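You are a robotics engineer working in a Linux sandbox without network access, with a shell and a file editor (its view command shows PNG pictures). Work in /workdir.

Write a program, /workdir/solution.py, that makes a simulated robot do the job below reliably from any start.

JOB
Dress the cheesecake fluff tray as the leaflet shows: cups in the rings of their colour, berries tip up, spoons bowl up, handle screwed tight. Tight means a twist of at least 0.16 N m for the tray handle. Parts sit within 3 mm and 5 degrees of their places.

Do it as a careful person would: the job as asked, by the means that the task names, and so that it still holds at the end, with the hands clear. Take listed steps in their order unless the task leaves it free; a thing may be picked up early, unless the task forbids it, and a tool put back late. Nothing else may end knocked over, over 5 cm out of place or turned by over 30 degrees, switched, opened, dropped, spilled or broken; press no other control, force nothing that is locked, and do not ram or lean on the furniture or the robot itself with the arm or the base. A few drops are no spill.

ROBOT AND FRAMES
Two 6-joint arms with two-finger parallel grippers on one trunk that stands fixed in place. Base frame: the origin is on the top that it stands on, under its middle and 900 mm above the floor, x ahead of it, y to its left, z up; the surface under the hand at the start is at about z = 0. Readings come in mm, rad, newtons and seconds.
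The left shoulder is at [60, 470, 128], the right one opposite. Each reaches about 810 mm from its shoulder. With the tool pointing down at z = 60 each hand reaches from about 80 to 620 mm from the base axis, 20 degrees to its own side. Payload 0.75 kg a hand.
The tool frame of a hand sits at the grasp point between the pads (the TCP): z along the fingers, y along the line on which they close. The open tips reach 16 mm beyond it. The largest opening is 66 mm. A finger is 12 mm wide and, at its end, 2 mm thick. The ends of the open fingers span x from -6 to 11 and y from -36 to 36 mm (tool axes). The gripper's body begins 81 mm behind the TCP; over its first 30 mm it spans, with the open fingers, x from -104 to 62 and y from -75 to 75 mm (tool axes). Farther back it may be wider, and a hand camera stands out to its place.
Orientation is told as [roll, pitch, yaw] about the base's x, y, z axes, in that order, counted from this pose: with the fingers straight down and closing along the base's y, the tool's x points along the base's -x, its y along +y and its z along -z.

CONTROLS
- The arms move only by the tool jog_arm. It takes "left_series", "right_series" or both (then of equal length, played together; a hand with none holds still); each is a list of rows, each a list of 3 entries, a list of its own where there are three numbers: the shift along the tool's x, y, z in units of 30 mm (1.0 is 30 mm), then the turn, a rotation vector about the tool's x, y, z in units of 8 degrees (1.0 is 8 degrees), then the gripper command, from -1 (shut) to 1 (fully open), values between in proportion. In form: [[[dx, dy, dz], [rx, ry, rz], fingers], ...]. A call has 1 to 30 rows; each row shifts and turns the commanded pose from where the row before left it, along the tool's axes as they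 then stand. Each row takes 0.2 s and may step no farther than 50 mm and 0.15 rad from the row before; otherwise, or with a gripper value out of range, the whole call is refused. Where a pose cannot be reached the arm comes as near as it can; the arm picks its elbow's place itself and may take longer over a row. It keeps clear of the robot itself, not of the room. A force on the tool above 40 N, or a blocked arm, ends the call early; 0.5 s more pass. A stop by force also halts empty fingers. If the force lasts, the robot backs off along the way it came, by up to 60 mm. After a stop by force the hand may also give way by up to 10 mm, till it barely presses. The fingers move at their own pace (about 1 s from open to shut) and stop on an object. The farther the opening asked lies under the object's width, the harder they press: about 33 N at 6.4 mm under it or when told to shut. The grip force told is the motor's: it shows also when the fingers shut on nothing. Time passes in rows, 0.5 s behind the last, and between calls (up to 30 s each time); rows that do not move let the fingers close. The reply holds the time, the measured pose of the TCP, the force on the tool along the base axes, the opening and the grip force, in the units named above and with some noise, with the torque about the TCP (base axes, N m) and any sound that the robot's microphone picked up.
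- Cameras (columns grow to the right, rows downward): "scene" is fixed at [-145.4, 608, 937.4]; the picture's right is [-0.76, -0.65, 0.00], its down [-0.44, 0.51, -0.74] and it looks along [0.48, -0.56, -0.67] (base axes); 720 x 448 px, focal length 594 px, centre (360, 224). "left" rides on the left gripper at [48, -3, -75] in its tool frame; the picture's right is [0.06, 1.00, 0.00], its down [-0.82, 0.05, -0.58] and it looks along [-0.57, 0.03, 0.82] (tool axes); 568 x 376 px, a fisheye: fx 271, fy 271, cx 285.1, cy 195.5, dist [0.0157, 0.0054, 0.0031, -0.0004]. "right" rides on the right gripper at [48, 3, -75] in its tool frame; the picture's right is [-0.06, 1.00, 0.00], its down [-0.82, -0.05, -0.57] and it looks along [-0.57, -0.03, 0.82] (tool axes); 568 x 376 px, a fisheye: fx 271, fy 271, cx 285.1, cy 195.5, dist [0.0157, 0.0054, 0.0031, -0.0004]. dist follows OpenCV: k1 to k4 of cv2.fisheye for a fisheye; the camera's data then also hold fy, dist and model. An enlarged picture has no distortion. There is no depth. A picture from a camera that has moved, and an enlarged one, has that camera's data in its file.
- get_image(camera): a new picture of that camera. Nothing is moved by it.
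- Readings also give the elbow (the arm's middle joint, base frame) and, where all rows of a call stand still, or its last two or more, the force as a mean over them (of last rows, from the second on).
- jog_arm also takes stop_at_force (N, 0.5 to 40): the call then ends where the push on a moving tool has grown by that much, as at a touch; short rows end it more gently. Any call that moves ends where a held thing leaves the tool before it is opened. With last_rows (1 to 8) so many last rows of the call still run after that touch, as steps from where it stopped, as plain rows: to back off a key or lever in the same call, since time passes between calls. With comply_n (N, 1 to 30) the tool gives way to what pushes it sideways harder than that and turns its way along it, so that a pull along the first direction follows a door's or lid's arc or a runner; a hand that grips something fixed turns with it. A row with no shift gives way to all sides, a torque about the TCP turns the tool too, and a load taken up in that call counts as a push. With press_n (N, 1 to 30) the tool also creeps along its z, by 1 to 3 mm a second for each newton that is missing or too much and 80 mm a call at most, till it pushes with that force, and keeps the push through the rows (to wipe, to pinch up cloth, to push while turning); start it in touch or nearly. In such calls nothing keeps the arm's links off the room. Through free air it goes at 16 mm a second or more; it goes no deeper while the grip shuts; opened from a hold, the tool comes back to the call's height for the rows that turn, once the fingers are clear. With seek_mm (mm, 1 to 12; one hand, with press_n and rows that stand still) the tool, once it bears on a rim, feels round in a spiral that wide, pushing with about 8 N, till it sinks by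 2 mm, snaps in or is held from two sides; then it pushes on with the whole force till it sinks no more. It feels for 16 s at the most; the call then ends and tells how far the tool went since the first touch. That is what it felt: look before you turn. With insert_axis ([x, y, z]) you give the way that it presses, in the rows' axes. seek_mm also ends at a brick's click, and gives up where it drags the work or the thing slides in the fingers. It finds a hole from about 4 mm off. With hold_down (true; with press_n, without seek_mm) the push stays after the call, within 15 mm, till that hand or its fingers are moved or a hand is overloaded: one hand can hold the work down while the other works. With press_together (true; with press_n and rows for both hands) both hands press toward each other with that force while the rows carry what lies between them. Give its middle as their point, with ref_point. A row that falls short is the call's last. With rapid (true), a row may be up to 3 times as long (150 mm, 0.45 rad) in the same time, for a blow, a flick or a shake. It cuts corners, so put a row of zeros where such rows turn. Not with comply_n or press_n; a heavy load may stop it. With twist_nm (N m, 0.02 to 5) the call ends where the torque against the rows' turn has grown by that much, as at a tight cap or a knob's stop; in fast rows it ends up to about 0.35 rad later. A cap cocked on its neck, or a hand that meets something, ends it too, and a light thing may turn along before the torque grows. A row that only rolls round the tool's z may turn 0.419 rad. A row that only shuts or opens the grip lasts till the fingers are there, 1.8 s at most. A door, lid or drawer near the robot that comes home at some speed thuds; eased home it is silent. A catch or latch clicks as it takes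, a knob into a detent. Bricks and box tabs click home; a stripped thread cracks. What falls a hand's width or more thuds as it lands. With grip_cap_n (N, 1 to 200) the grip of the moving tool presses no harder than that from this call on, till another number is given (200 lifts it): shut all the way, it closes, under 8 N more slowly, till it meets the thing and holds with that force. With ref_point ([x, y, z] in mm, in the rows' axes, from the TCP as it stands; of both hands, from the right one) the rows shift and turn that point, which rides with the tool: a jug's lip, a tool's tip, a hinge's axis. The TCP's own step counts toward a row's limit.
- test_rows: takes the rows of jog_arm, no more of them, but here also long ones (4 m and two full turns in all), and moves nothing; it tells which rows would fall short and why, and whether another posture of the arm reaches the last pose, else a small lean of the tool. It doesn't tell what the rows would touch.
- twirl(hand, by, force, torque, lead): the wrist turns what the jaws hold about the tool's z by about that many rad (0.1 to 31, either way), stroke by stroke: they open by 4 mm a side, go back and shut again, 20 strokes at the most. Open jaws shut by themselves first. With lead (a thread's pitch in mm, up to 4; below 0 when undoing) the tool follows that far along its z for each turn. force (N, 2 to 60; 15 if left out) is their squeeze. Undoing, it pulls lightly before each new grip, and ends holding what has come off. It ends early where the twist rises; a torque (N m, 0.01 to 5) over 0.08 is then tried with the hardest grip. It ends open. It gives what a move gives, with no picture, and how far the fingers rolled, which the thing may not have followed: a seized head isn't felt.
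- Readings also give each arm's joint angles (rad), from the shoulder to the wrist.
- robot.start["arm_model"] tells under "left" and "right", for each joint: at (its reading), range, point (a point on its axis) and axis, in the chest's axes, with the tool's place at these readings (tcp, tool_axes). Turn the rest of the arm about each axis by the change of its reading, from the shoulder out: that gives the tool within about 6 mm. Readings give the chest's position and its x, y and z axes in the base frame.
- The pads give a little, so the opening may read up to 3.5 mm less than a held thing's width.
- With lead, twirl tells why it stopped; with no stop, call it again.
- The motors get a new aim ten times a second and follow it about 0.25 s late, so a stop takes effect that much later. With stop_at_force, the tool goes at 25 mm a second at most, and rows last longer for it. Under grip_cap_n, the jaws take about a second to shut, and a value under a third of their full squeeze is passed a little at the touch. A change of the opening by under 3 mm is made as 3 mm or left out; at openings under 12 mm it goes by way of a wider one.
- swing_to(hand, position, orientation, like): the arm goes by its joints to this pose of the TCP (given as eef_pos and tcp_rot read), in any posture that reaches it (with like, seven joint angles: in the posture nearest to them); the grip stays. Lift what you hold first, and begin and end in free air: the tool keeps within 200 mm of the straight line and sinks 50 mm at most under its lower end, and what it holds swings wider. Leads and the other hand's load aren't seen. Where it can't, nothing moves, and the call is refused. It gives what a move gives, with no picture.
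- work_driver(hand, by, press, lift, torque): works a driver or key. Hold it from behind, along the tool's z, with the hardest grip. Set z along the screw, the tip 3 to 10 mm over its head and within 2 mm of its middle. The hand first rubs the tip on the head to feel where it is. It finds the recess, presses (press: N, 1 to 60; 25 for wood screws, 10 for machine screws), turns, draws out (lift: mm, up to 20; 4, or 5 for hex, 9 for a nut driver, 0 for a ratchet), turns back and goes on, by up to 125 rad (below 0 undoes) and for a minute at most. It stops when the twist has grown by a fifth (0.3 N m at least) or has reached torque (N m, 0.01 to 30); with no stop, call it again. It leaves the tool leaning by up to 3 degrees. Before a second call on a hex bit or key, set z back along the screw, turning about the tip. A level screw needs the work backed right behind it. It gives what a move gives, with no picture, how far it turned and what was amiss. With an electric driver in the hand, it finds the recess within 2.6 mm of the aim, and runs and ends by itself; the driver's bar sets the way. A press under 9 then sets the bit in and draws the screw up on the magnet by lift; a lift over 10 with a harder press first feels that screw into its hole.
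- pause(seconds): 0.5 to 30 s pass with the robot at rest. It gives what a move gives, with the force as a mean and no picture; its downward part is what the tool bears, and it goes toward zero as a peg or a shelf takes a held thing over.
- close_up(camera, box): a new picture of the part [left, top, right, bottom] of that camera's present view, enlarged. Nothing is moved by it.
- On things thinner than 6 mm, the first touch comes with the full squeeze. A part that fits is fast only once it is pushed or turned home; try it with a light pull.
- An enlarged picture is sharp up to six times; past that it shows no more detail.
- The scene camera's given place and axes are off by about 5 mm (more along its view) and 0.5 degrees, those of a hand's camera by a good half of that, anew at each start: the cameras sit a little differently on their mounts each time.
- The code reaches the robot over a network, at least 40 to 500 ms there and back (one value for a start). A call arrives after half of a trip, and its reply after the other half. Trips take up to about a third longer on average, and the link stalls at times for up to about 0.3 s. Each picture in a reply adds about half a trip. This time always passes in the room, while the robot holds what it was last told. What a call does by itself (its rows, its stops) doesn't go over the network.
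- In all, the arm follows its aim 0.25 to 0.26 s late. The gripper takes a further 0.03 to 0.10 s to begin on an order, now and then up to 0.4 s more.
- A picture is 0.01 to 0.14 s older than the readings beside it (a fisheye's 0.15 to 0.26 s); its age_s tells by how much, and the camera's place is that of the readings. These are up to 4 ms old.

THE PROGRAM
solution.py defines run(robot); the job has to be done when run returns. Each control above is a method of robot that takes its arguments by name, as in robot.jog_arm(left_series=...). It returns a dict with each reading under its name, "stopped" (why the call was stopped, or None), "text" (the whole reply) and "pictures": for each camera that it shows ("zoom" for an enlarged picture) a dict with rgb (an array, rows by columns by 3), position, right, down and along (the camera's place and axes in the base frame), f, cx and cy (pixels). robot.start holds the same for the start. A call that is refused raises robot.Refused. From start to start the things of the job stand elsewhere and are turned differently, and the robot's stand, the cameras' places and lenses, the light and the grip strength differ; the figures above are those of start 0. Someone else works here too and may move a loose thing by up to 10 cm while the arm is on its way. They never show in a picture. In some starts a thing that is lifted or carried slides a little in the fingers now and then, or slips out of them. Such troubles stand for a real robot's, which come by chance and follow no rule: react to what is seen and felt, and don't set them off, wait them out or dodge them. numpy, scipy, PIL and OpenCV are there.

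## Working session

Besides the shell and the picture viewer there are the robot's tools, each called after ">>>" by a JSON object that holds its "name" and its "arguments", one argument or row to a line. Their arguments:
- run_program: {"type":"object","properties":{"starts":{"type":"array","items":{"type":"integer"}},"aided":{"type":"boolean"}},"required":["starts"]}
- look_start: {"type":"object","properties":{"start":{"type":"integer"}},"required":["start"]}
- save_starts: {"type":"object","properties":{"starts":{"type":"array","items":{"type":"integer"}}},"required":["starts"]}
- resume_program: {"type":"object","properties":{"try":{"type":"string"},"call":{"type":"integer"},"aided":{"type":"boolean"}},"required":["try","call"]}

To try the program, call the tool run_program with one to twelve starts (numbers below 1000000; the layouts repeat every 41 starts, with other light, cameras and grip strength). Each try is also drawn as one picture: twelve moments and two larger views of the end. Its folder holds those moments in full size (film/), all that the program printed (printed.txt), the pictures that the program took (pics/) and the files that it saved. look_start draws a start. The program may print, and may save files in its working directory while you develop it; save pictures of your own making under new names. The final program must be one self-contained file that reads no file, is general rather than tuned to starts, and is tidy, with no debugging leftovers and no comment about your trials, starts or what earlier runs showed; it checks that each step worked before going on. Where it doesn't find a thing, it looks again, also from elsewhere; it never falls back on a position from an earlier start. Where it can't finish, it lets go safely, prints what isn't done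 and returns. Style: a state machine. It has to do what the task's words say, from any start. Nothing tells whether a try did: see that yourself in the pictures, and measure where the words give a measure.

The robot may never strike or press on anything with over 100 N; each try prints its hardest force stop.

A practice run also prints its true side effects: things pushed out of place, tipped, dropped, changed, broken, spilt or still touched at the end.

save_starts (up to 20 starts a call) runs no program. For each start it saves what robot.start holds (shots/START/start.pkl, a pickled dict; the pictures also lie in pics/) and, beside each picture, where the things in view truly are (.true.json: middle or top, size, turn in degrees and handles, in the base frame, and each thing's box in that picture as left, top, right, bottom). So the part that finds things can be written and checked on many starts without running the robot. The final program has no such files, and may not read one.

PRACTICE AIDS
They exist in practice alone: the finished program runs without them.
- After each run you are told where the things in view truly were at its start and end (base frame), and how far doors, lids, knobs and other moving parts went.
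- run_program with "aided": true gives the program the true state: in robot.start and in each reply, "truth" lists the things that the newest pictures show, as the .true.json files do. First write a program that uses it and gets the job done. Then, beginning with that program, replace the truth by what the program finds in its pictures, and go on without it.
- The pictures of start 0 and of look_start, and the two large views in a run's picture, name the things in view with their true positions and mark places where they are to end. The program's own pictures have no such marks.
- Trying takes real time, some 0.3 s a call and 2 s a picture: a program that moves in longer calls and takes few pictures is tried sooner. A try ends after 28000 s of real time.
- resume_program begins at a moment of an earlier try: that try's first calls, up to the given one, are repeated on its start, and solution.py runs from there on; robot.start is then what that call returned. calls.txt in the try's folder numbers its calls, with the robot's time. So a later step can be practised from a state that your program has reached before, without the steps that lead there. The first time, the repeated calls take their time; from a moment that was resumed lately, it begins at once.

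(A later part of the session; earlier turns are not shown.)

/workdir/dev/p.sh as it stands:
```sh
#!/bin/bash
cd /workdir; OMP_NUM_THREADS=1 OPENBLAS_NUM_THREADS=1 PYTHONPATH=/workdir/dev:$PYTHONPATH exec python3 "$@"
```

>>> {"name": "run_program", "arguments": {
  "starts": [13,21,16,43,48,52,41,44],
  "aided": true
}}

```text
start 13: the program ran to its end; ended at 1782 s after 1066 calls; force stops 0; side effects: none; picture: runs/027_start13/film.png
truly, at the start (base frame, mm): round serving tray middle [325.0, 40.0, 87.0], turned -90.0 degrees; vanilla fluff cup middle [430.0, 360.0, 98.0], turned -90.0 degrees; strawberry fluff cup middle [335.0, 255.0, 98.0], turned -90.0 degrees; cocoa fluff cup middle [240.0, 360.0, 98.0], turned -90.0 degrees; vanilla fluff cup middle [240.0, 255.0, 98.0], turned -90.0 degrees; strawberry fluff cup middle [335.0, 360.0, 98.0], turned -90.0 degrees; cocoa fluff cup middle [430.0, 255.0, 98.0], turned -90.0 degrees; tasting spoon middle [435.0, -144.0, 116.0], turned -90.0 degrees; tasting spoon middle [435.0, -178.0, 116.0], turned -90.0 degrees; tasting spoon middle [435.0, -212.0, 116.0], turned -90.0 degrees; tasting spoon middle [435.0, -246.0, 116.0], turned -90.0 degrees; tasting spoon middle [435.0, -280.0, 116.0], turned -90.0 degrees; tasting spoon middle [435.0, -314.0, 116.0], turned -90.0 degrees; garnish berry middle [345.0, -161.0, 81.0], turned -90.0 degrees; garnish berry middle [346.0, -222.0, 81.0], turned -20.0 degrees; garnish berry middle [345.0, -284.0, 81.0], turned 50.0 degrees
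truly, at the end (base frame, mm): round serving tray middle [325.0, 41.0, 87.0], turned -90.0 degrees; vanilla fluff cup middle [326.0, 121.0, 107.0], turned -120.0 degrees; strawberry fluff cup middle [256.0, 81.0, 107.0], turned -92.0 degrees; cocoa fluff cup middle [394.0, 80.0, 107.0], turned -100.0 degrees; vanilla fluff cup middle [325.0, -39.0, 107.0], turned -90.0 degrees; strawberry fluff cup middle [394.0, 1.0, 107.0], turned -118.0 degrees; cocoa fluff cup middle [257.0, 1.0, 107.0], turned -130.0 degrees; tasting spoon middle [275.0, -48.0, 134.0], turned -90.0 degrees; tasting spoon middle [377.0, -51.0, 134.0], turned -89.0 degrees; tasting spoon middle [222.0, 43.0, 134.0], turned -92.0 degrees; tasting spoon middle [431.0, 41.0, 134.0], turned -90.0 degrees; tasting spoon middle [274.0, 133.0, 134.0], turned -91.0 degrees; tasting spoon middle [378.0, 129.0, 134.0], turned -90.0 degrees; garnish berry middle [326.0, -38.0, 150.0], turned -131.0 degrees; garnish berry middle [394.0, 2.0, 150.0], turned 0.0 degrees; garnish berry middle [256.0, 82.0, 150.0], turned 71.0 degrees
[205] In carry: the left arm was stopped in row 5 (left hand): the held thing left the tool; the commanded pose is now the measured one.
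[421] The spoon sits 5.8 mm off.
[558] In lower: the berry does not go into its seat.
[708] The berry sits 1.5 mm off.
[712] The berry sits 3.1 mm off.
[717] The berry sits 2.4 mm off.
[719] The berry sits 3.8 mm off.
[830] The berry sits 2.0 mm off.
[1066] The tray is dressed.
[1066] wall 2847 cpu 276 {'start': (1, 0), 'jog_arm': (633, 1776), 'get_image': (257, 365), 'close_up': (176, 286)}

start 21: the program ran to its end; ended at 1439 s after 1137 calls; force stops 0; side effects: none; picture: runs/027_start21/film.png
truly, at the start (base frame, mm): round serving tray middle [325.0, 40.0, 87.0], turned -90.0 degrees; vanilla fluff cup middle [430.0, 360.0, 98.0], turned -90.0 degrees; strawberry fluff cup middle [335.0, 255.0, 98.0], turned -90.0 degrees; cocoa fluff cup middle [240.0, 360.0, 98.0], turned -90.0 degrees; vanilla fluff cup middle [240.0, 255.0, 98.0], turned -90.0 degrees; strawberry fluff cup middle [335.0, 360.0, 98.0], turned -90.0 degrees; cocoa fluff cup middle [430.0, 255.0, 98.0], turned -90.0 degrees; tasting spoon middle [435.0, -144.0, 116.0], turned -90.0 degrees; tasting spoon middle [435.0, -178.0, 116.0], turned -90.0 degrees; tasting spoon middle [435.0, -212.0, 116.0], turned -90.0 degrees; tasting spoon middle [435.0, -246.0, 116.0], turned -90.0 degrees; tasting spoon middle [435.0, -280.0, 116.0], turned -90.0 degrees; tasting spoon middle [435.0, -314.0, 116.0], turned -90.0 degrees; garnish berry middle [345.0, -161.0, 81.0], turned -90.0 degrees; garnish berry middle [346.0, -222.0, 81.0], turned -20.0 degrees; garnish berry middle [345.0, -284.0, 81.0], turned 50.0 degrees
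truly, at the end (base frame, mm): round serving tray middle [325.0, 40.0, 87.0], turned -90.0 degrees; vanilla fluff cup middle [326.0, 120.0, 107.0], turned -119.0 degrees; strawberry fluff cup middle [255.0, 80.0, 107.0], turned -100.0 degrees; cocoa fluff cup middle [395.0, 80.0, 107.0], turned -110.0 degrees; vanilla fluff cup middle [325.0, -39.0, 107.0], turned -93.0 degrees; strawberry fluff cup middle [393.0, 0.0, 107.0], turned -121.0 degrees; cocoa fluff cup middle [256.0, 0.0, 107.0], turned -129.0 degrees; tasting spoon middle [273.0, -48.0, 134.0], turned -90.0 degrees; tasting spoon middle [377.0, -52.0, 134.0], turned -90.0 degrees; tasting spoon middle [221.0, 39.0, 134.0], turned -91.0 degrees; tasting spoon middle [428.0, 40.0, 134.0], turned -90.0 degrees; tasting spoon middle [273.0, 128.0, 134.0], turned -90.0 degrees; tasting spoon middle [377.0, 132.0, 134.0], turned -91.0 degrees; garnish berry middle [325.0, -40.0, 150.0], turned -133.0 degrees; garnish berry middle [392.0, 0.0, 150.0], turned 5.0 degrees; garnish berry middle [254.0, 81.0, 150.0], turned 70.0 degrees
[371] In lower: the spoon does not go into its seat.
[744] The berry sits 1.7 mm off.
[747] The berry sits 2.9 mm off.
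[750] The berry sits 2.7 mm off.
[754] The berry sits 3.7 mm off.
[860] The berry sits 2.3 mm off.
[1137] The tray is dressed.
[1137] wall 2588 cpu 247 {'start': (1, 0), 'jog_arm': (546, 1444), 'get_image': (334, 406), 'close_up': (257, 350)}

start 16: the program ran to its end; ended at 1575 s after 944 calls; force stops 0; side effects: none; picture: runs/027_start16/film.png
truly, at the start (base frame, mm): round serving tray middle [325.0, 40.0, 87.0], turned -90.0 degrees; vanilla fluff cup middle [430.0, 360.0, 98.0], turned -90.0 degrees; strawberry fluff cup middle [335.0, 255.0, 98.0], turned -90.0 degrees; cocoa fluff cup middle [240.0, 360.0, 98.0], turned -90.0 degrees; vanilla fluff cup middle [240.0, 255.0, 98.0], turned -90.0 degrees; strawberry fluff cup middle [335.0, 360.0, 98.0], turned -90.0 degrees; cocoa fluff cup middle [430.0, 255.0, 98.0], turned -90.0 degrees; tasting spoon middle [435.0, -144.0, 116.0], turned -90.0 degrees; tasting spoon middle [435.0, -178.0, 116.0], turned -90.0 degrees; tasting spoon middle [435.0, -212.0, 116.0], turned -90.0 degrees; tasting spoon middle [435.0, -246.0, 116.0], turned -90.0 degrees; tasting spoon middle [435.0, -280.0, 116.0], turned -90.0 degrees; tasting spoon middle [435.0, -314.0, 116.0], turned -90.0 degrees; garnish berry middle [345.0, -161.0, 81.0], turned -90.0 degrees; garnish berry middle [346.0, -222.0, 81.0], turned -20.0 degrees; garnish berry middle [345.0, -284.0, 81.0], turned 50.0 degrees
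truly, at the end (base frame, mm): round serving tray middle [324.0, 41.0, 87.0], turned -90.0 degrees; vanilla fluff cup middle [324.0, 120.0, 107.0], turned -120.0 degrees; strawberry fluff cup middle [254.0, 80.0, 107.0], turned -101.0 degrees; cocoa fluff cup middle [394.0, 80.0, 107.0], turned -101.0 degrees; vanilla fluff cup middle [324.0, -40.0, 107.0], turned -90.0 degrees; strawberry fluff cup middle [393.0, 0.0, 107.0], turned -120.0 degrees; cocoa fluff cup middle [254.0, 1.0, 107.0], turned -105.0 degrees; tasting spoon middle [272.0, -48.0, 134.0], turned -91.0 degrees; tasting spoon middle [376.0, -48.0, 134.0], turned -90.0 degrees; tasting spoon middle [220.0, 43.0, 134.0], turned -90.0 degrees; tasting spoon middle [428.0, 42.0, 134.0], turned -91.0 degrees; tasting spoon middle [272.0, 133.0, 134.0], turned -90.0 degrees; tasting spoon middle [377.0, 133.0, 134.0], turned -89.0 degrees; garnish berry middle [324.0, -39.0, 150.0], turned -130.0 degrees; garnish berry middle [394.0, 1.0, 150.0], turned 0.0 degrees; garnish berry middle [255.0, 80.0, 150.0], turned 71.0 degrees
[128] The cup is not where it should be.
[281] The spoon sits 5.6 mm off.
[379] The spoon sits 5.7 mm off.
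[519] In lower: the berry does not go into its seat.
[688] The berry sits 2.4 mm off.
[692] The berry sits 3.2 mm off.
[944] The tray is dressed.
[944] wall 2449 cpu 243 {'start': (1, 0), 'jog_arm': (588, 1523), 'get_image': (203, 287), 'close_up': (153, 243)}

start 43: the program ran to its end; ended at 2009 s after 1271 calls; force stops 0; side effects: none; picture: runs/027_start43/film.png
truly, at the start (base frame, mm): round serving tray middle [325.0, 40.0, 87.0], turned -90.0 degrees; vanilla fluff cup middle [430.0, 360.0, 98.0], turned -90.0 degrees; strawberry fluff cup middle [335.0, 255.0, 98.0], turned -90.0 degrees; cocoa fluff cup middle [240.0, 360.0, 98.0], turned -90.0 degrees; vanilla fluff cup middle [240.0, 255.0, 98.0], turned -90.0 degrees; strawberry fluff cup middle [335.0, 360.0, 98.0], turned -90.0 degrees; cocoa fluff cup middle [430.0, 255.0, 98.0], turned -90.0 degrees; tasting spoon middle [435.0, -144.0, 116.0], turned -90.0 degrees; tasting spoon middle [435.0, -178.0, 116.0], turned -90.0 degrees; tasting spoon middle [435.0, -212.0, 116.0], turned -90.0 degrees; tasting spoon middle [435.0, -246.0, 116.0], turned -90.0 degrees; tasting spoon middle [435.0, -280.0, 116.0], turned -90.0 degrees; tasting spoon middle [435.0, -314.0, 116.0], turned -90.0 degrees; garnish berry middle [345.0, -161.0, 81.0], turned -90.0 degrees; garnish berry middle [346.0, -222.0, 81.0], turned -20.0 degrees; garnish berry middle [345.0, -284.0, 81.0], turned 50.0 degrees
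truly, at the end (base frame, mm): round serving tray middle [324.0, 42.0, 87.0], turned -91.0 degrees; vanilla fluff cup middle [324.0, 122.0, 107.0], turned -121.0 degrees; strawberry fluff cup middle [254.0, 84.0, 107.0], turned -100.0 degrees; cocoa fluff cup middle [393.0, 80.0, 107.0], turned -76.0 degrees; vanilla fluff cup middle [322.0, -37.0, 107.0], turned -90.0 degrees; strawberry fluff cup middle [392.0, 2.0, 107.0], turned -122.0 degrees; cocoa fluff cup middle [254.0, 3.0, 107.0], turned -131.0 degrees; tasting spoon middle [271.0, -45.0, 134.0], turned -93.0 degrees; tasting spoon middle [375.0, -46.0, 134.0], turned -92.0 degrees; tasting spoon middle [220.0, 45.0, 134.0], turned -90.0 degrees; tasting spoon middle [428.0, 43.0, 134.0], turned -89.0 degrees; tasting spoon middle [273.0, 135.0, 134.0], turned -92.0 degrees; tasting spoon middle [377.0, 134.0, 134.0], turned -91.0 degrees; garnish berry middle [324.0, -38.0, 150.0], turned -120.0 degrees; garnish berry middle [393.0, 2.0, 150.0], turned 8.0 degrees; garnish berry middle [254.0, 83.0, 150.0], turned 70.0 degrees
[134] The cup is not where it should be.
[311] In lower: the spoon does not go into its seat.
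[717] The spoon sits 2.1 mm off.
[717] The spoon sits 2.4 mm off.
[725] The berry sits 1.5 mm off.
[729] The berry sits 2.3 mm off.
[731] The berry sits 1.7 mm off.
[934] The berry sits 3.4 mm off.
[992] The berry sits 2.0 mm off.
[1073] In lower: the handle does not go into its seat.
[1089] In lower: the handle does not go into its seat.
[1271] The tray is dressed.
[1271] wall 3156 cpu 313 {'start': (1, 0), 'jog_arm': (787, 1959), 'get_image': (274, 387), 'close_up': (210, 335)}

start 48: the program ran to its end; ended at 1887 s after 1144 calls; force stops 0; side effects: none; picture: runs/027_start48/film.png
truly, at the start (base frame, mm): round serving tray middle [325.0, 40.0, 87.0], turned -90.0 degrees; vanilla fluff cup middle [430.0, 360.0, 98.0], turned -90.0 degrees; strawberry fluff cup middle [335.0, 255.0, 98.0], turned -90.0 degrees; cocoa fluff cup middle [240.0, 360.0, 98.0], turned -90.0 degrees; vanilla fluff cup middle [240.0, 255.0, 98.0], turned -90.0 degrees; strawberry fluff cup middle [335.0, 360.0, 98.0], turned -90.0 degrees; cocoa fluff cup middle [430.0, 255.0, 98.0], turned -90.0 degrees; tasting spoon middle [435.0, -144.0, 116.0], turned -90.0 degrees; tasting spoon middle [435.0, -178.0, 116.0], turned -90.0 degrees; tasting spoon middle [435.0, -212.0, 116.0], turned -90.0 degrees; tasting spoon middle [435.0, -246.0, 116.0], turned -90.0 degrees; tasting spoon middle [435.0, -280.0, 116.0], turned -90.0 degrees; tasting spoon middle [435.0, -314.0, 116.0], turned -90.0 degrees; garnish berry middle [345.0, -161.0, 81.0], turned -90.0 degrees; garnish berry middle [346.0, -222.0, 81.0], turned -20.0 degrees; garnish berry middle [345.0, -284.0, 81.0], turned 50.0 degrees
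truly, at the end (base frame, mm): round serving tray middle [325.0, 43.0, 87.0], turned -90.0 degrees; vanilla fluff cup middle [325.0, 122.0, 107.0], turned -120.0 degrees; strawberry fluff cup middle [257.0, 82.0, 107.0], turned -101.0 degrees; cocoa fluff cup middle [395.0, 81.0, 107.0], turned -111.0 degrees; vanilla fluff cup middle [324.0, -38.0, 107.0], turned -91.0 degrees; strawberry fluff cup middle [394.0, 2.0, 107.0], turned -121.0 degrees; cocoa fluff cup middle [256.0, 3.0, 107.0], turned -131.0 degrees; tasting spoon middle [273.0, -48.0, 134.0], turned -91.0 degrees; tasting spoon middle [377.0, -46.0, 134.0], turned -92.0 degrees; tasting spoon middle [222.0, 42.0, 134.0], turned -90.0 degrees; tasting spoon middle [430.0, 44.0, 134.0], turned -92.0 degrees; tasting spoon middle [274.0, 135.0, 134.0], turned -91.0 degrees; tasting spoon middle [378.0, 134.0, 134.0], turned -91.0 degrees; garnish berry middle [325.0, -38.0, 150.0], turned -131.0 degrees; garnish berry middle [395.0, 2.0, 150.0], turned -2.0 degrees; garnish berry middle [257.0, 84.0, 150.0], turned 69.0 degrees
[243] The spoon sits 3.2 mm off.
[368] In lower: the spoon does not go into its seat.
[441] In lower: the spoon does not go into its seat.
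[509] In lower: the berry does not go into its seat.
[672] The berry sits 1.9 mm off.
[677] The berry sits 2.1 mm off.
[683] The berry sits 2.3 mm off.
[767] The berry sits 1.8 mm off.
[991] The spoon sits 0.3 mm off.
[991] The spoon sits 4.8 mm off.
[1070] In lower: the spoon does not go into its seat.
[1144] The tray is dressed.
[1144] wall 3058 cpu 291 {'start': (1, 0), 'jog_arm': (703, 1920), 'get_image': (227, 337), 'close_up': (214, 347)}

start 52: the program ran to its end; ended at 1762 s after 1410 calls; force stops 0; side effects: none; picture: runs/027_start52/film.png
truly, at the start (base frame, mm): round serving tray middle [325.0, 40.0, 87.0], turned -90.0 degrees; vanilla fluff cup middle [430.0, 360.0, 98.0], turned -90.0 degrees; strawberry fluff cup middle [335.0, 255.0, 98.0], turned -90.0 degrees; cocoa fluff cup middle [240.0, 360.0, 98.0], turned -90.0 degrees; vanilla fluff cup middle [240.0, 255.0, 98.0], turned -90.0 degrees; strawberry fluff cup middle [335.0, 360.0, 98.0], turned -90.0 degrees; cocoa fluff cup middle [430.0, 255.0, 98.0], turned -90.0 degrees; tasting spoon middle [435.0, -144.0, 116.0], turned -90.0 degrees; tasting spoon middle [435.0, -178.0, 116.0], turned -90.0 degrees; tasting spoon middle [435.0, -212.0, 116.0], turned -90.0 degrees; tasting spoon middle [435.0, -246.0, 116.0], turned -90.0 degrees; tasting spoon middle [435.0, -280.0, 116.0], turned -90.0 degrees; tasting spoon middle [435.0, -314.0, 116.0], turned -90.0 degrees; garnish berry middle [345.0, -161.0, 81.0], turned -90.0 degrees; garnish berry middle [346.0, -222.0, 81.0], turned -20.0 degrees; garnish berry middle [345.0, -284.0, 81.0], turned 50.0 degrees
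truly, at the end (base frame, mm): round serving tray middle [326.0, 41.0, 87.0], turned -90.0 degrees; vanilla fluff cup middle [325.0, 121.0, 107.0], turned -120.0 degrees; strawberry fluff cup middle [256.0, 82.0, 107.0], turned -100.0 degrees; cocoa fluff cup middle [395.0, 82.0, 107.0], turned -118.0 degrees; vanilla fluff cup middle [325.0, -38.0, 107.0], turned -91.0 degrees; strawberry fluff cup middle [395.0, 0.0, 107.0], turned -120.0 degrees; cocoa fluff cup middle [257.0, 1.0, 107.0], turned -130.0 degrees; tasting spoon middle [273.0, -47.0, 134.0], turned -92.0 degrees; tasting spoon middle [378.0, -51.0, 134.0], turned -91.0 degrees; tasting spoon middle [221.0, 43.0, 134.0], turned -90.0 degrees; tasting spoon middle [430.0, 41.0, 134.0], turned -91.0 degrees; tasting spoon middle [274.0, 134.0, 134.0], turned -91.0 degrees; tasting spoon middle [379.0, 133.0, 134.0], turned -90.0 degrees; garnish berry middle [325.0, -38.0, 150.0], turned -131.0 degrees; garnish berry middle [394.0, 0.0, 150.0], turned 0.0 degrees; garnish berry middle [256.0, 82.0, 150.0], turned 70.0 degrees
[394] The spoon sits 2.0 mm off.
[435] In lower: the spoon does not go into its seat.
[547] The spoon sits 4.7 mm off.
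[601] In lower: the spoon does not go into its seat.
[867] The berry sits 2.8 mm off.
[871] The berry sits 3.7 mm off.
[877] The berry sits 1.6 mm off.
[880] The berry sits 1.9 mm off.
[883] The berry sits 3.0 mm off.
[1061] The berry sits 2.9 mm off.
[1064] The berry sits 1.7 mm off.
[1410] The tray is dressed.
[1410] wall 3077 cpu 259 {'start': (1, 0), 'jog_arm': (750, 1771), 'get_image': (399, 519), 'close_up': (261, 382)}

start 41: the program ran to its end; ended at 1884 s after 1139 calls; force stops 0; side effects: none; picture: runs/027_start41/film.png
truly, at the start (base frame, mm): round serving tray middle [325.0, -10.0, 87.0], turned -90.0 degrees; vanilla fluff cup middle [430.0, 310.0, 98.0], turned -90.0 degrees; strawberry fluff cup middle [335.0, 205.0, 98.0], turned -90.0 degrees; cocoa fluff cup middle [240.0, 310.0, 98.0], turned -90.0 degrees; vanilla fluff cup middle [240.0, 205.0, 98.0], turned -90.0 degrees; strawberry fluff cup middle [335.0, 310.0, 98.0], turned -90.0 degrees; cocoa fluff cup middle [430.0, 205.0, 98.0], turned -90.0 degrees; tasting spoon middle [435.0, -194.0, 116.0], turned -90.0 degrees; tasting spoon middle [435.0, -228.0, 116.0], turned -90.0 degrees; tasting spoon middle [435.0, -262.0, 116.0], turned -90.0 degrees; tasting spoon middle [435.0, -296.0, 116.0], turned -90.0 degrees; tasting spoon middle [435.0, -330.0, 116.0], turned -90.0 degrees; tasting spoon middle [435.0, -364.0, 116.0], turned -90.0 degrees; garnish berry middle [345.0, -211.0, 81.0], turned -90.0 degrees; garnish berry middle [345.0, -272.0, 81.0], turned -20.0 degrees; garnish berry middle [345.0, -334.0, 81.0], turned 50.0 degrees
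truly, at the end (base frame, mm): round serving tray middle [321.0, -13.0, 87.0], turned -91.0 degrees; vanilla fluff cup middle [323.0, 67.0, 107.0], turned -141.0 degrees; strawberry fluff cup middle [254.0, 27.0, 107.0], turned -120.0 degrees; cocoa fluff cup middle [253.0, -53.0, 107.0], turned -110.0 degrees; vanilla fluff cup middle [321.0, -92.0, 107.0], turned -80.0 degrees; strawberry fluff cup middle [391.0, -54.0, 107.0], turned -121.0 degrees; cocoa fluff cup middle [391.0, 26.0, 107.0], turned -100.0 degrees; tasting spoon middle [372.0, -104.0, 134.0], turned -92.0 degrees; tasting spoon middle [217.0, -10.0, 134.0], turned -90.0 degrees; tasting spoon middle [425.0, -14.0, 134.0], turned -92.0 degrees; tasting spoon middle [270.0, 80.0, 134.0], turned -91.0 degrees; tasting spoon middle [374.0, 79.0, 134.0], turned -91.0 degrees; tasting spoon middle [398.0, 144.0, 66.0], turned -12.0 degrees; garnish berry middle [322.0, -92.0, 150.0], turned -80.0 degrees; garnish berry middle [252.0, -52.0, 150.0], turned 21.0 degrees; garnish berry middle [253.0, 26.0, 150.0], turned 70.0 degrees
[143] In lower: the cup does not go into its seat.
[151] In lower: the cup does not go into its seat.
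[264] In lower: the spoon does not go into its seat.
[279] In lower: the spoon does not go into its seat.
[292] In lower: the spoon does not go into its seat.
[311] In lower: the spoon does not go into its seat.
[329] In lower: the spoon does not go into its seat.
[350] In lower: the spoon does not go into its seat.
[376] The spoon is not where it should be.
[424] In lower: the spoon does not go into its seat.
[533] In lower: the spoon does not go into its seat.
[811] The berry sits 2.0 mm off.
[813] The berry sits 3.1 mm off.
[820] The berry sits 2.3 mm off.
[822] The berry sits 3.3 mm off.
[1139] Not done: spoon.
[1139] wall 3026 cpu 369 {'start': (1, 0), 'jog_arm': (766, 1940), 'get_image': (204, 283), 'close_up': (169, 256)}

start 44: the program ran to its end; ended at 2179 s after 1125 calls; force stops 0; side effects: none; picture: runs/027_start44/film.png
truly, at the start (base frame, mm): round serving tray middle [325.0, -10.0, 87.0], turned -90.0 degrees; vanilla fluff cup middle [430.0, 310.0, 98.0], turned -90.0 degrees; strawberry fluff cup middle [335.0, 205.0, 98.0], turned -90.0 degrees; cocoa fluff cup middle [240.0, 310.0, 98.0], turned -90.0 degrees; vanilla fluff cup middle [240.0, 205.0, 98.0], turned -90.0 degrees; strawberry fluff cup middle [335.0, 310.0, 98.0], turned -90.0 degrees; cocoa fluff cup middle [430.0, 205.0, 98.0], turned -90.0 degrees; tasting spoon middle [435.0, -194.0, 116.0], turned -90.0 degrees; tasting spoon middle [435.0, -228.0, 116.0], turned -90.0 degrees; tasting spoon middle [435.0, -262.0, 116.0], turned -90.0 degrees; tasting spoon middle [435.0, -296.0, 116.0], turned -90.0 degrees; tasting spoon middle [435.0, -330.0, 116.0], turned -90.0 degrees; tasting spoon middle [435.0, -364.0, 116.0], turned -90.0 degrees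; garnish berry middle [345.0, -211.0, 81.0], turned -90.0 degrees; garnish berry middle [345.0, -272.0, 81.0], turned -20.0 degrees; garnish berry middle [345.0, -334.0, 81.0], turned 50.0 degrees
truly, at the end (base frame, mm): round serving tray middle [325.0, -9.0, 87.0], turned -90.0 degrees; vanilla fluff cup middle [326.0, 70.0, 107.0], turned -141.0 degrees; strawberry fluff cup middle [256.0, 32.0, 107.0], turned -121.0 degrees; cocoa fluff cup middle [256.0, -49.0, 107.0], turned -110.0 degrees; vanilla fluff cup middle [326.0, -90.0, 107.0], turned -101.0 degrees; strawberry fluff cup middle [395.0, -50.0, 107.0], turned -131.0 degrees; cocoa fluff cup middle [396.0, 31.0, 107.0], turned -100.0 degrees; tasting spoon middle [272.0, -99.0, 134.0], turned -91.0 degrees; tasting spoon middle [377.0, -98.0, 134.0], turned -92.0 degrees; tasting spoon middle [221.0, -11.0, 134.0], turned -90.0 degrees; tasting spoon middle [429.0, -8.0, 134.0], turned -91.0 degrees; tasting spoon middle [273.0, 81.0, 134.0], turned -91.0 degrees; tasting spoon middle [378.0, 78.0, 134.0], turned -85.0 degrees; garnish berry middle [327.0, -88.0, 150.0], turned -121.0 degrees; garnish berry middle [256.0, -49.0, 150.0], turned 52.0 degrees; garnish berry middle [256.0, 32.0, 150.0], turned 70.0 degrees
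[263] In lower: the spoon does not go into its seat.
[353] The spoon sits 5.9 mm off.
[439] The spoon sits 5.7 mm off.
[473] The berry is not where it should be.
[677] The berry sits 1.6 mm off.
[679] The berry sits 2.4 mm off.
[681] The berry sits 2.2 mm off.
[686] The berry sits 1.8 mm off.
[688] The berry sits 3.7 mm off.
[802] The berry sits 2.9 mm off.
[1032] The spoon sits 5.1 mm off.
[1125] The tray is dressed.
[1125] wall 3241 cpu 303 {'start': (1, 0), 'jog_arm': (716, 2060), 'get_image': (203, 337), 'close_up': (206, 377)}
```

```bash
cd /workdir; for s in 13 21 16 43 48 52 41 44; do echo == $s; grep -h '   off' runs/027_start$s/notes.txt | grep -v 'true None' | cut -c1-110 | head -8; done; bash dev/p.sh dev/endstat.py 027 2>&1 | tail -30
```

```text
== 13
708    off [321. -39.] [-0.1 -1.5] True true (array([ 0., -2.]), 0)
712    off [388.   0.] [ 3.1 -0.3] True true (array([3., 0.]), 0)
717    off [252.  80.] [0.1 2.4] True true (array([0., 2.]), 0)
819    off [321. -39.] [0.8 0.1] True true (array([1., 0.]), 0)
824    off [388.   0.] [0.1 1.4] True true (array([0., 1.]), 0)
826    off [252.  80.] [-0.7  0.6] True true (array([-1.,  1.]), 0)
872    off [321. -38.] [0.8 0.1] True true (array([1., 0.]), 0)
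877    off [388.   0.] [0.2 1.3] True true (array([0., 1.]), 0)
== 21
741    off [324. -39.] [-0.2 -0.5] True true (array([1., 0.]), 0)
744    off [392.  -1.] [1.6 0.6] True true (array([1., 0.]), 0)
752    off [254.  78.] [-0.7  0.9] True true (array([-1.,  1.]), 0)
857    off [324. -39.] [-0.2 -0.4] True true (array([1., 0.]), 0)
860    off [391.   0.] [2.3 0.3] True true (array([2., 0.]), 0)
865    off [254.  78.] [-0.7  0.8] True true (array([-1.,  1.]), 0)
928    off [324. -39.] [-0.2 -0.5] True true (array([1., 0.]), 0)
931    off [392.   0.] [-0.7 -0.3] True true (array([-1., -1.]), 0)
== 16
683    off [324. -37.] [-0.2 -0.4] True true (array([0., 1.]), 0)
688    off [393.   0.] [-0.1  2.4] True true (array([1., 3.]), 0)
692    off [255.  80.] [-0.4  3.2] True true (array([0., 4.]), 0)
766    off [324. -37.] [-0.2 -0.4] True true (array([0., 1.]), 0)
771    off [393.   0.] [-0.   0.5] True true (array([1., 1.]), 0)
773    off [255.  80.] [ 0.8 -0.4] True true (array([1., 0.]), 0)
932    off [325. -37.] [-0.3 -0.4] True true (array([0., 1.]), 0)
934    off [393.   0.] [ 0.1 -0.2] True true (array([1., 1.]), 0)
== 43
720    off [326. -36.] [ 1.1 -0.7] True true (array([ 1., -1.]), 0)
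725    off [394.   4.] [1.  1.1] True true (array([1., 2.]), 0)
727    off [256.  82.] [-0.8 -0.4] True true (array([ 0., -1.]), 0)
925    off [327. -35.] [ 1.2 -0.6] True true (array([ 1., -1.]), 0)
929    off [394.   4.] [ 0.7 -0.9] True true (array([ 1., -1.]), 0)
932    off [255.  83.] [-0.7  0. ] True true (array([-1.,  0.]), 0)
983    off [327. -35.] [ 1.  -0.8] True true (array([ 1., -1.]), 0)
987    off [394.   4.] [ 0.7 -0.9] True true (array([ 1., -1.]), 0)
== 48
672    off [331. -35.] [-1.6 -1.1] True true (array([-1.,  0.]), 0)
677    off [398.   4.] [1.7 1.1] True true (array([2., 1.]), 0)
679    off [261.  83.] [0.1 1.2] True true (array([0., 2.]), 0)
762    off [330. -35.] [-0.1 -0.8] True true (array([1., 0.]), 0)
767    off [398.   4.] [1.6 0.8] True true (array([2., 0.]), 0)
769    off [261.  83.] [0.2 1.2] True true (array([0., 2.]), 0)
816    off [330. -35.] [-0.1 -0.8] True true (array([0., 0.]), 0)
821    off [398.   4.] [0.7 0.7] True true (array([1., 0.]), 0)
== 52
867    off [326. -38.] [-0.9 -2.7] True true (array([ 0., -2.]), 0)
871    off [394.  -1.] [2.2 3. ] True true (array([3., 3.]), 0)
880    off [258.  79.] [-0.9  1.7] True true (array([-1.,  2.]), 0)
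1049    off [326. -37.] [ 0.2 -0.4] True true (array([1., 0.]), 0)
1051    off [395.  -1.] [0.1 0.6] True true (array([0., 0.]), 0)
1058    off [258.  80.] [0.1 0.1] True true (array([0., 0.]), 0)
1158    off [327. -38.] [ 0.3 -0.3] True true (array([1., 0.]), 0)
1160    off [395.  -1.] [0.  0.6] True true (array([0., 0.]), 0)
== 41
811    off [322. -94.] [-0.1 -2. ] True true (array([ 0., -2.]), 0)
815    off [254. -54.] [-0.2  0.9] True true (array([-1.,  1.]), 0)
820    off [256.  25.] [-0.4  2.2] True true (array([-1.,  2.]), 0)
935    off [322. -94.] [-0.1 -0.5] True true (array([0., 0.]), 0)
939    off [254. -54.] [-0.2  1. ] True true (array([-1.,  1.]), 0)
944    off [256.  25.] [-0.3 -0.8] True true (array([ 0., -1.]), 0)
1127    off [318. -97.] [-0.1 -0.7] True true (array([1., 0.]), 0)
1131    off [250. -57.] [-0.3  0.9] True true (array([-1.,  1.]), 0)
== 44
677    off [322. -87.] [-1.  -1.3] True true (array([0., 0.]), 0)
679    off [252. -49.] [-0.7  2.3] True true (array([-1.,  3.]), 0)
684    off [253.  32.] [-0.2  0.5] True true (array([0., 0.]), 0)
791    off [322. -88.] [0.5 0.6] True true (array([1., 1.]), 0)
793    off [252. -49.] [ 0.3 -0.3] True true (array([0., 0.]), 0)
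798    off [253.  31.] [-0.3  0.5] True true (array([0., 0.]), 0)
855    off [322. -87.] [0.5 0.6] True true (array([1., 1.]), 0)
857    off [252. -49.] [ 0.3 -0.3] True true (array([0., 0.]), 0)
027_start13 tray [325.0, 41.0, 87.0] -90.0 last 1067 1065
  cup(+0,-0) be(+0,+1|0) 1.0/1.0;  cup(+0,+0) be(+1,+1|0) 1.4/1.4;  cup(-0,+0) be(-0,+1|0) 1.0/1.0;
 sp(+1,-2|3,-90) sp(+1,+2|3,-91) sp(+1,+2|2,-92) sp(+2,+1|1,-90) sp(+0,-2|4,-89) sp(+2,+0|0,-90)
027_start16 tray [324.0, 41.0, 87.0] -90.0 last 945 943
  cup(-1,-1) be(+0,-1|0) 1.0/1.0;  cup(+0,-1) be(+0,+0|0) 0.0/1.0;  cup(-0,-1) be(+1,+0|0) 0.7/1.4;
 sp(+1,+2|4,-89) sp(+0,+2|3,-90) sp(+0,+2|3,-90) sp(+0,+1|1,-91) sp(+0,+1|2,-90) sp(+0,+1|3,-91)
027_start21 tray [325.0, 40.0, 87.0] -90.0 last 1138 1136
  cup(-1,-0) be(-2,+1|0) 2.0/1.4;  cup(+0,+1) be(+0,+0|0) 0.0/1.0;  cup(-1,+0) be(-2,+0|0) 2.3/1.0;
 sp(+0,+2|4,-91) sp(+0,-2|3,-90) sp(+0,-1|1,-91) sp(+0,+2|3,-90) sp(+0,-2|4,-90) sp(-1,+0|0,-90)
027_start41 tray [321.0, -13.0, 87.0] -91.0 last 1140 1138
  cup(+2,-1) be(+1,-2|0) 2.3/1.4;  cup(+2,-1) be(+1,-0|0) 1.0/1.4;  cup(+1,+1) be(+2,+1|0) 2.6/1.0;  cup(+1,+0) be(+0,-2|0) 1.8/2.2;
 sp(-1,+3|4,-91) sp(-1,+2|4,-91) sp(-0,+1|3,-90) sp(+1,-0|0,-92) sp(+0,+1|0,-92)
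027_start43 tray [324.0, 42.0, 87.0] -91.0 last 1272 1270
  cup(-1,+1) be(-1,-0|0) 1.4/1.0;  cup(-1,+1) be(+1,-0|0) 1.4/2.2;  cup(-1,+1) be(+0,+1|0) 1.3/1.0;
 sp(-1,+3|4,-91) sp(-1,+2|4,-92) sp(-0,+1|2,-90) sp(+1,+2|3,-93) sp(+1,+3|4,-92) sp(+0,+3|4,-89)
027_start44 tray [325.0, -9.0, 87.0] -90.0 last 1126 1124
  cup(+0,+1) be(+0,+1|0) 1.0/0.0;  cup(+0,-0) be(+0,-0|0) 0.3/0.0;  cup(+1,-1) be(+2,+1|0) 2.2/2.2;
 sp(+1,-3|4,-85) sp(+0,-0|0,-91) sp(+0,-2|4,-90) sp(-1,+0|0,-91) sp(+0,+1|4,-92) sp(+0,+1|4,-91)
027_start48 tray [325.0, 43.0, 87.0] -90.0 last 1145 1143
  cup(+1,-1) be(+1,+1|0) 1.6/2.0;  cup(-1,-1) be(+0,-1|0) 1.0/1.0;  cup(-0,-1) be(+1,-1|0) 1.2/1.0;
 sp(+1,+1|3,-91) sp(+1,+2|3,-91) sp(+1,-1|1,-90) sp(+0,-1|1,-91) sp(+0,+1|3,-92) sp(+1,+1|3,-92)
027_start52 tray [326.0, 41.0, 87.0] -90.0 last 1411 1409
  cup(-1,+1) be(-1,+1|0) 1.2/0.0;  cup(-1,+1) be(-1,+1|0) 1.4/0.0;  cup(-0,-1) be(-1,-1|0) 1.6/1.0;
 sp(+1,+2|3,-90) sp(+0,+3|4,-91) sp(-1,+2|2,-90) sp(-1,+2|3,-92) sp(+0,-2|3,-91) sp(+0,+0|0,-91)
```

```bash
cd /workdir; awk '$1>=245 && $1<=440' runs/027_start41/notes.txt | grep -v ' fit ' | cut -c1-170 | head -150
```

```text
247    roll 0.93/1.0 0.83/0.8 0.74/0.5 0.76/1.0
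247    believed [ 428.6 -372.3  117.2] true ([435.0, -364.0, 116.0], -90.0, 2)
247 grip   
252    width 1.5 33.0 tilt 46.49
252 carry   
260 lower   
264 >> In lower: the spoon does not go into its seat.
264 recover   
265 carry   
273 lower   
279 >> In lower: the spoon does not go into its seat.
279 recover   
280 carry   
288 lower   
292 >> In lower: the spoon does not go into its seat.
292 recover   
293 carry   
305 lower   
311 >> In lower: the spoon does not go into its seat.
311 recover   
312 carry   
323 lower   
329 >> In lower: the spoon does not go into its seat.
329 recover   
330 carry   
341 lower   
350 >> In lower: the spoon does not go into its seat.
350 recover   
351 carry   
361 lower   
365 touch_down   
371    miss [ 0.3  0.9  1.  -0.4 -0.   0.3] [1.0, 1.9, -2.3]
371 release   
373 check   
376    judge sp [377.  73.] 0.06 [ 5.3 -1.6 -0.4] 8.3 true None
376 >> The spoon is not where it should be.
376    believed [377.4  74.9 133.8] true None
376 search  [377.4  72.8  82.5] 
390    roll 
390    candidates 0.89(388,89,65|89) 0.40(223,-120,144|95) 0.33(484,156,63|86) 0.29(492,84,68|93)
397    examine [399.6 139.1  66. ] 89 -> (False, array([400.7, 138.7,  63.1]), 85, 78)
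397    cpu 19.03
397    believed [400.7 138.7  63.1] true ([398.0, 144.0, 66.0], -12.0, 90)
397 glance   
400    roll 0.96/1.0 0.94/1.0
400 approach spoon [ 429.2 -338.3   64. ] @1122
402    roll 0.87/0.5 0.85/0.8 0.76/0.8 0.83/1.0
402    believed [ 428.9 -336.6  116.6] true ([435.0, -330.0, 116.0], -90.0, 2)
402 grip   
408    width 1.5 32.9 tilt 45.65
408 carry   
417 lower   
424 >> In lower: the spoon does not go into its seat.
424 recover   
425 carry   
433 lower   
440 touch_down   
```

```bash
cd /workdir; awk '$1>=245 && $1<=376' runs/027_start41/notes.txt | cut -c1-150 | head -90; grep -n 'approach spoon\|plan\|make_room\|errands' runs/027_start41/notes.txt | cut -c1-150; head -8 runs/027_start41/notes.txt | cut -c1-700
```

```text
247    fit 2 0.51/1.00 [-0.3 -1.   2.1 -0.   0.1  0. ]
247    roll 0.93/1.0 0.83/0.8 0.74/0.5 0.76/1.0
247    believed [ 428.6 -372.3  117.2] true ([435.0, -364.0, 116.0], -90.0, 2)
247 grip   
252    width 1.5 33.0 tilt 46.49
252 carry   
254    fit 1 0.57/0.82 [ 0.2  0.   1.7  0.   0.1 -0. ]
255    fit 9 0.47/0.09 [-0.1  0.3  1.1 -0.1  0.3 -0.2]
256    fit 1 0.75/0.36 [-1.1 -1.1 -0.1  0.  -0.   0. ]
258    fit 1 0.55/0.82 [0.3 0.  0.3 0.  0.4 0. ]
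259    fit 9 0.48/0.18 [-0.9  1.  -1.  -0.4  0.5 -0.1]
260    fit 1 0.76/0.52 [-0.4  0.3 -0.1 -0.   0.   0. ]
260 lower   
264 >> In lower: the spoon does not go into its seat.
264 recover   
265 carry   
267    fit 1 0.59/0.83 [ 0.1  0.1  0.8  0.1 -0.   0. ]
268    fit 9 0.48/0.11 [-0.4  0.3  0.7 -0.2  0.4 -0.3]
269    fit 1 0.75/0.43 [-0.8 -0.4 -0.1  0.  -0.  -0. ]
271    fit 1 0.60/0.80 [ 0.   0.1 -1.7  0.1  0.   0. ]
272    fit 9 0.48/0.18 [-0.8  0.8 -0.5 -0.5  0.5 -0. ]
273    fit 1 0.75/0.51 [-0.5  0.1 -0.1 -0.   0.   0. ]
273 lower   
279 >> In lower: the spoon does not go into its seat.
279 recover   
280 carry   
282    fit 1 0.63/0.84 [-0.1 -0.1 -4.4 -0.  -0.  -0. ]
283    fit 9 0.48/0.11 [-0.4  0.3  0.6 -0.2  0.4 -0.3]
284    fit 1 0.76/0.43 [-0.8 -0.5 -0.1  0.  -0.  -0. ]
286    fit 1 0.60/0.84 [ 0.  0. -0.  0.  0. -0.]
287    fit 9 0.49/0.17 [-0.5  0.3  0.3 -0.5  0.5 -0. ]
288    fit 1 0.71/0.52 [-0.6  0.2 -0.2 -0.   0.   0. ]
288 lower   
292 >> In lower: the spoon does not go into its seat.
292 recover   
293 carry   
295    fit 1 0.69/0.86 [-0.1 -0.1 -4.8 -0.1  0.   0. ]
296    fit 9 0.48/0.08 [-0.4  1.1  1.  -0.1  0.1 -0. ]
297    fit 1 0.77/0.28 [-0.9 -1.7 -0.1  0.  -0.  -0. ]
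303    fit 1 0.66/0.86 [-0.1 -0.   1.  -0.  -0.2  0. ]
304    fit 9 0.51/0.12 [ 0.  -1.1  1.5 -0.3  0.4 -0.1]
305    fit 1 0.64/0.38 [-1.2  0.1 -0.1 -0.  -0.  -0. ]
305 lower   
311 >> In lower: the spoon does not go into its seat.
311 recover   
312 carry   
314    fit 1 0.64/0.87 [ 0.1 -0.1 -3.7 -0.1 -0.1  0. ]
315    fit 9 0.51/0.07 [-0.   1.1  1.5 -0.1  0.  -0. ]
316    fit 1 0.73/0.17 [-1.2 -2.  -0.1  0.  -0.  -0. ]
321    fit 1 0.65/0.85 [ 0.  -0.1 -3.  -0.  -0.1  0. ]
322    fit 9 0.50/0.14 [-0.5  0.2  0.5 -0.4  0.5 -0.2]
323    fit 1 0.70/0.48 [-0.8 -0.4 -0.   0.  -0.  -0. ]
323 lower   
329 >> In lower: the spoon does not go into its seat.
329 recover   
330 carry   
332    fit 1 0.72/0.86 [-0.  -0.1 -5.1 -0.1  0.4  0. ]
333    fit 9 0.55/0.06 [-0.1  1.1  1.3 -0.1 -0.   0. ]
334    fit 1 0.00/0.00 [0. 0. 0. 0. 0. 0.]
339    fit 1 0.67/0.85 [ 0.   0.1  1.7  0.1 -0.   0. ]
340    fit 9 0.54/0.06 [-0.1  1.6  1.3 -0.  -0.   0. ]
341    fit 1 0.00/0.00 [0. 0. 0. 0. 0. 0.]
341 lower   
350 >> In lower: the spoon does not go into its seat.
350 recover   
351 carry   
353    fit 1 0.68/0.88 [ 0.1 -0.2 -5.4 -0.3  0.1 -0. ]
354    fit 9 0.56/0.04 [-1.5  1.7  0.3 -0.  -0.  -0. ]
355    fit 1 0.00/0.00 [0. 0. 0. 0. 0. 0.]
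359    fit 1 0.71/0.84 [-0.   0.  -4.4  0.1 -0.1  0. ]
360    fit 9 0.53/0.06 [-0.1  1.   1.2 -0.1 -0.1  0. ]
361    fit 1 0.00/0.00 [0. 0. 0. 0. 0. 0.]
361 lower   
365 touch_down   
371    miss [ 0.3  0.9  1.  -0.4 -0.   0.3] [1.0, 1.9, -2.3]
371 release   
373 check   
375    fit 9 0.44/0.22 [-0.6  0.7 -0.2 -0.3  0.5  0. ]
376    fit 1 0.73/0.40 [-0.2  0.1 -0.1 -0.   0.   0. ]
376    fit 1 0.06/0.71 [-0.  -0.1 -0.2  0.2  0.1 -0. ]
376    judge sp [377.  73.] 0.06 [ 5.3 -1.6 -0.4] 8.3 true None
376 >> The spoon is not where it should be.
376    believed [377.4  74.9 133.8] true None
376 search  [377.4  72.8  82.5] 
167:244 approach spoon [ 428.9 -372.5   63.8] @800
259:400 approach spoon [ 429.2 -338.3   64. ] @1122
294:453 approach spoon [ 429.8 -304.1   64. ] @1224
319:486 approach spoon [ 430.2 -270.1   64.1] @1295
344:517 approach spoon [ 430.6 -236.    64.1] @1364
379:560 approach spoon [ 431.7 -201.2   64. ] @1455
404:593 approach spoon [389.9  88.7  58.5] @1527
406:593 make_room   
407:593    errands []
432:621 approach spoon [389.9  88.7  58.5] @1600
434:621 make_room   
435:621    errands []
460:651 approach spoon [389.9  88.7  58.5] @1667
463:651 make_room   
464:651    errands []
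489:686 approach spoon [389.9  88.7  58.5] @1755
492:686 make_room   
493:686    errands []
518:716 approach spoon [389.9  88.7  58.5] @1835
521:716 make_room   
522:716    errands []
547:747 approach spoon [389.9  88.7  58.5] @1922
550:747 make_room   
551:747    errands []
576:785 approach spoon [389.9  88.7  58.5] @2007
578:785 make_room   
579:785    errands []
648:839 approach spoon [389.9  88.7  58.5] @2152
651:839 make_room   
652:839    errands []
667:857 approach spoon [389.9  88.7  58.5] @2197
670:857 make_room   
671:857    errands []
686:880 approach spoon [389.9  88.7  58.5] @2260
688:880 make_room   
689:880    errands []
704:909 approach spoon [389.9  88.7  58.5] @2324
707:909 make_room   
708:909    errands []
783:985 approach spoon [389.9  88.7  58.5] @2526
785:985 make_room   
786:985    errands []
863:1101 approach spoon [389.9  88.7  58.5] @2905
866:1101 make_room   
867:1101    errands []
0 survey   
87    cpu 117.71
87    tray [323.7 -16.2  82. ] ['cocoa', 'vanilla', 'strawberry', 'cocoa', 'vanilla', 'strawberry'] cuC(242,305) cuS(338,304) cuC(432,196) cuS(336,198) cuV(435,301) cuV(241,200) be(338,-341) be(278,-215) be(276,-339) be(277,-277) be(340,-216) be(339,-278) ha(213,-359) sp(429,-338,-1/1.6) sp(430,-270,-5/1.8) sp(428,-372,0/1.4) sp(429,-304,-4/1.8) sp(431,-201,-4/1.5) sp(430,-235,-7/1.0)
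87 glance   
90    roll 0.62/1.0 0.59/1.0 0.60/0.7 0.57/1.0 0.52/1.0
90 approach cup [338.6 304.2  63.7] @478
92    fit 1 0.59/1.00 [ 1.1  0.1 -0.2  0.5  0.1 -0. ]
92    roll 0.48/1.0 0.48/0.6 0.49/0.7
```

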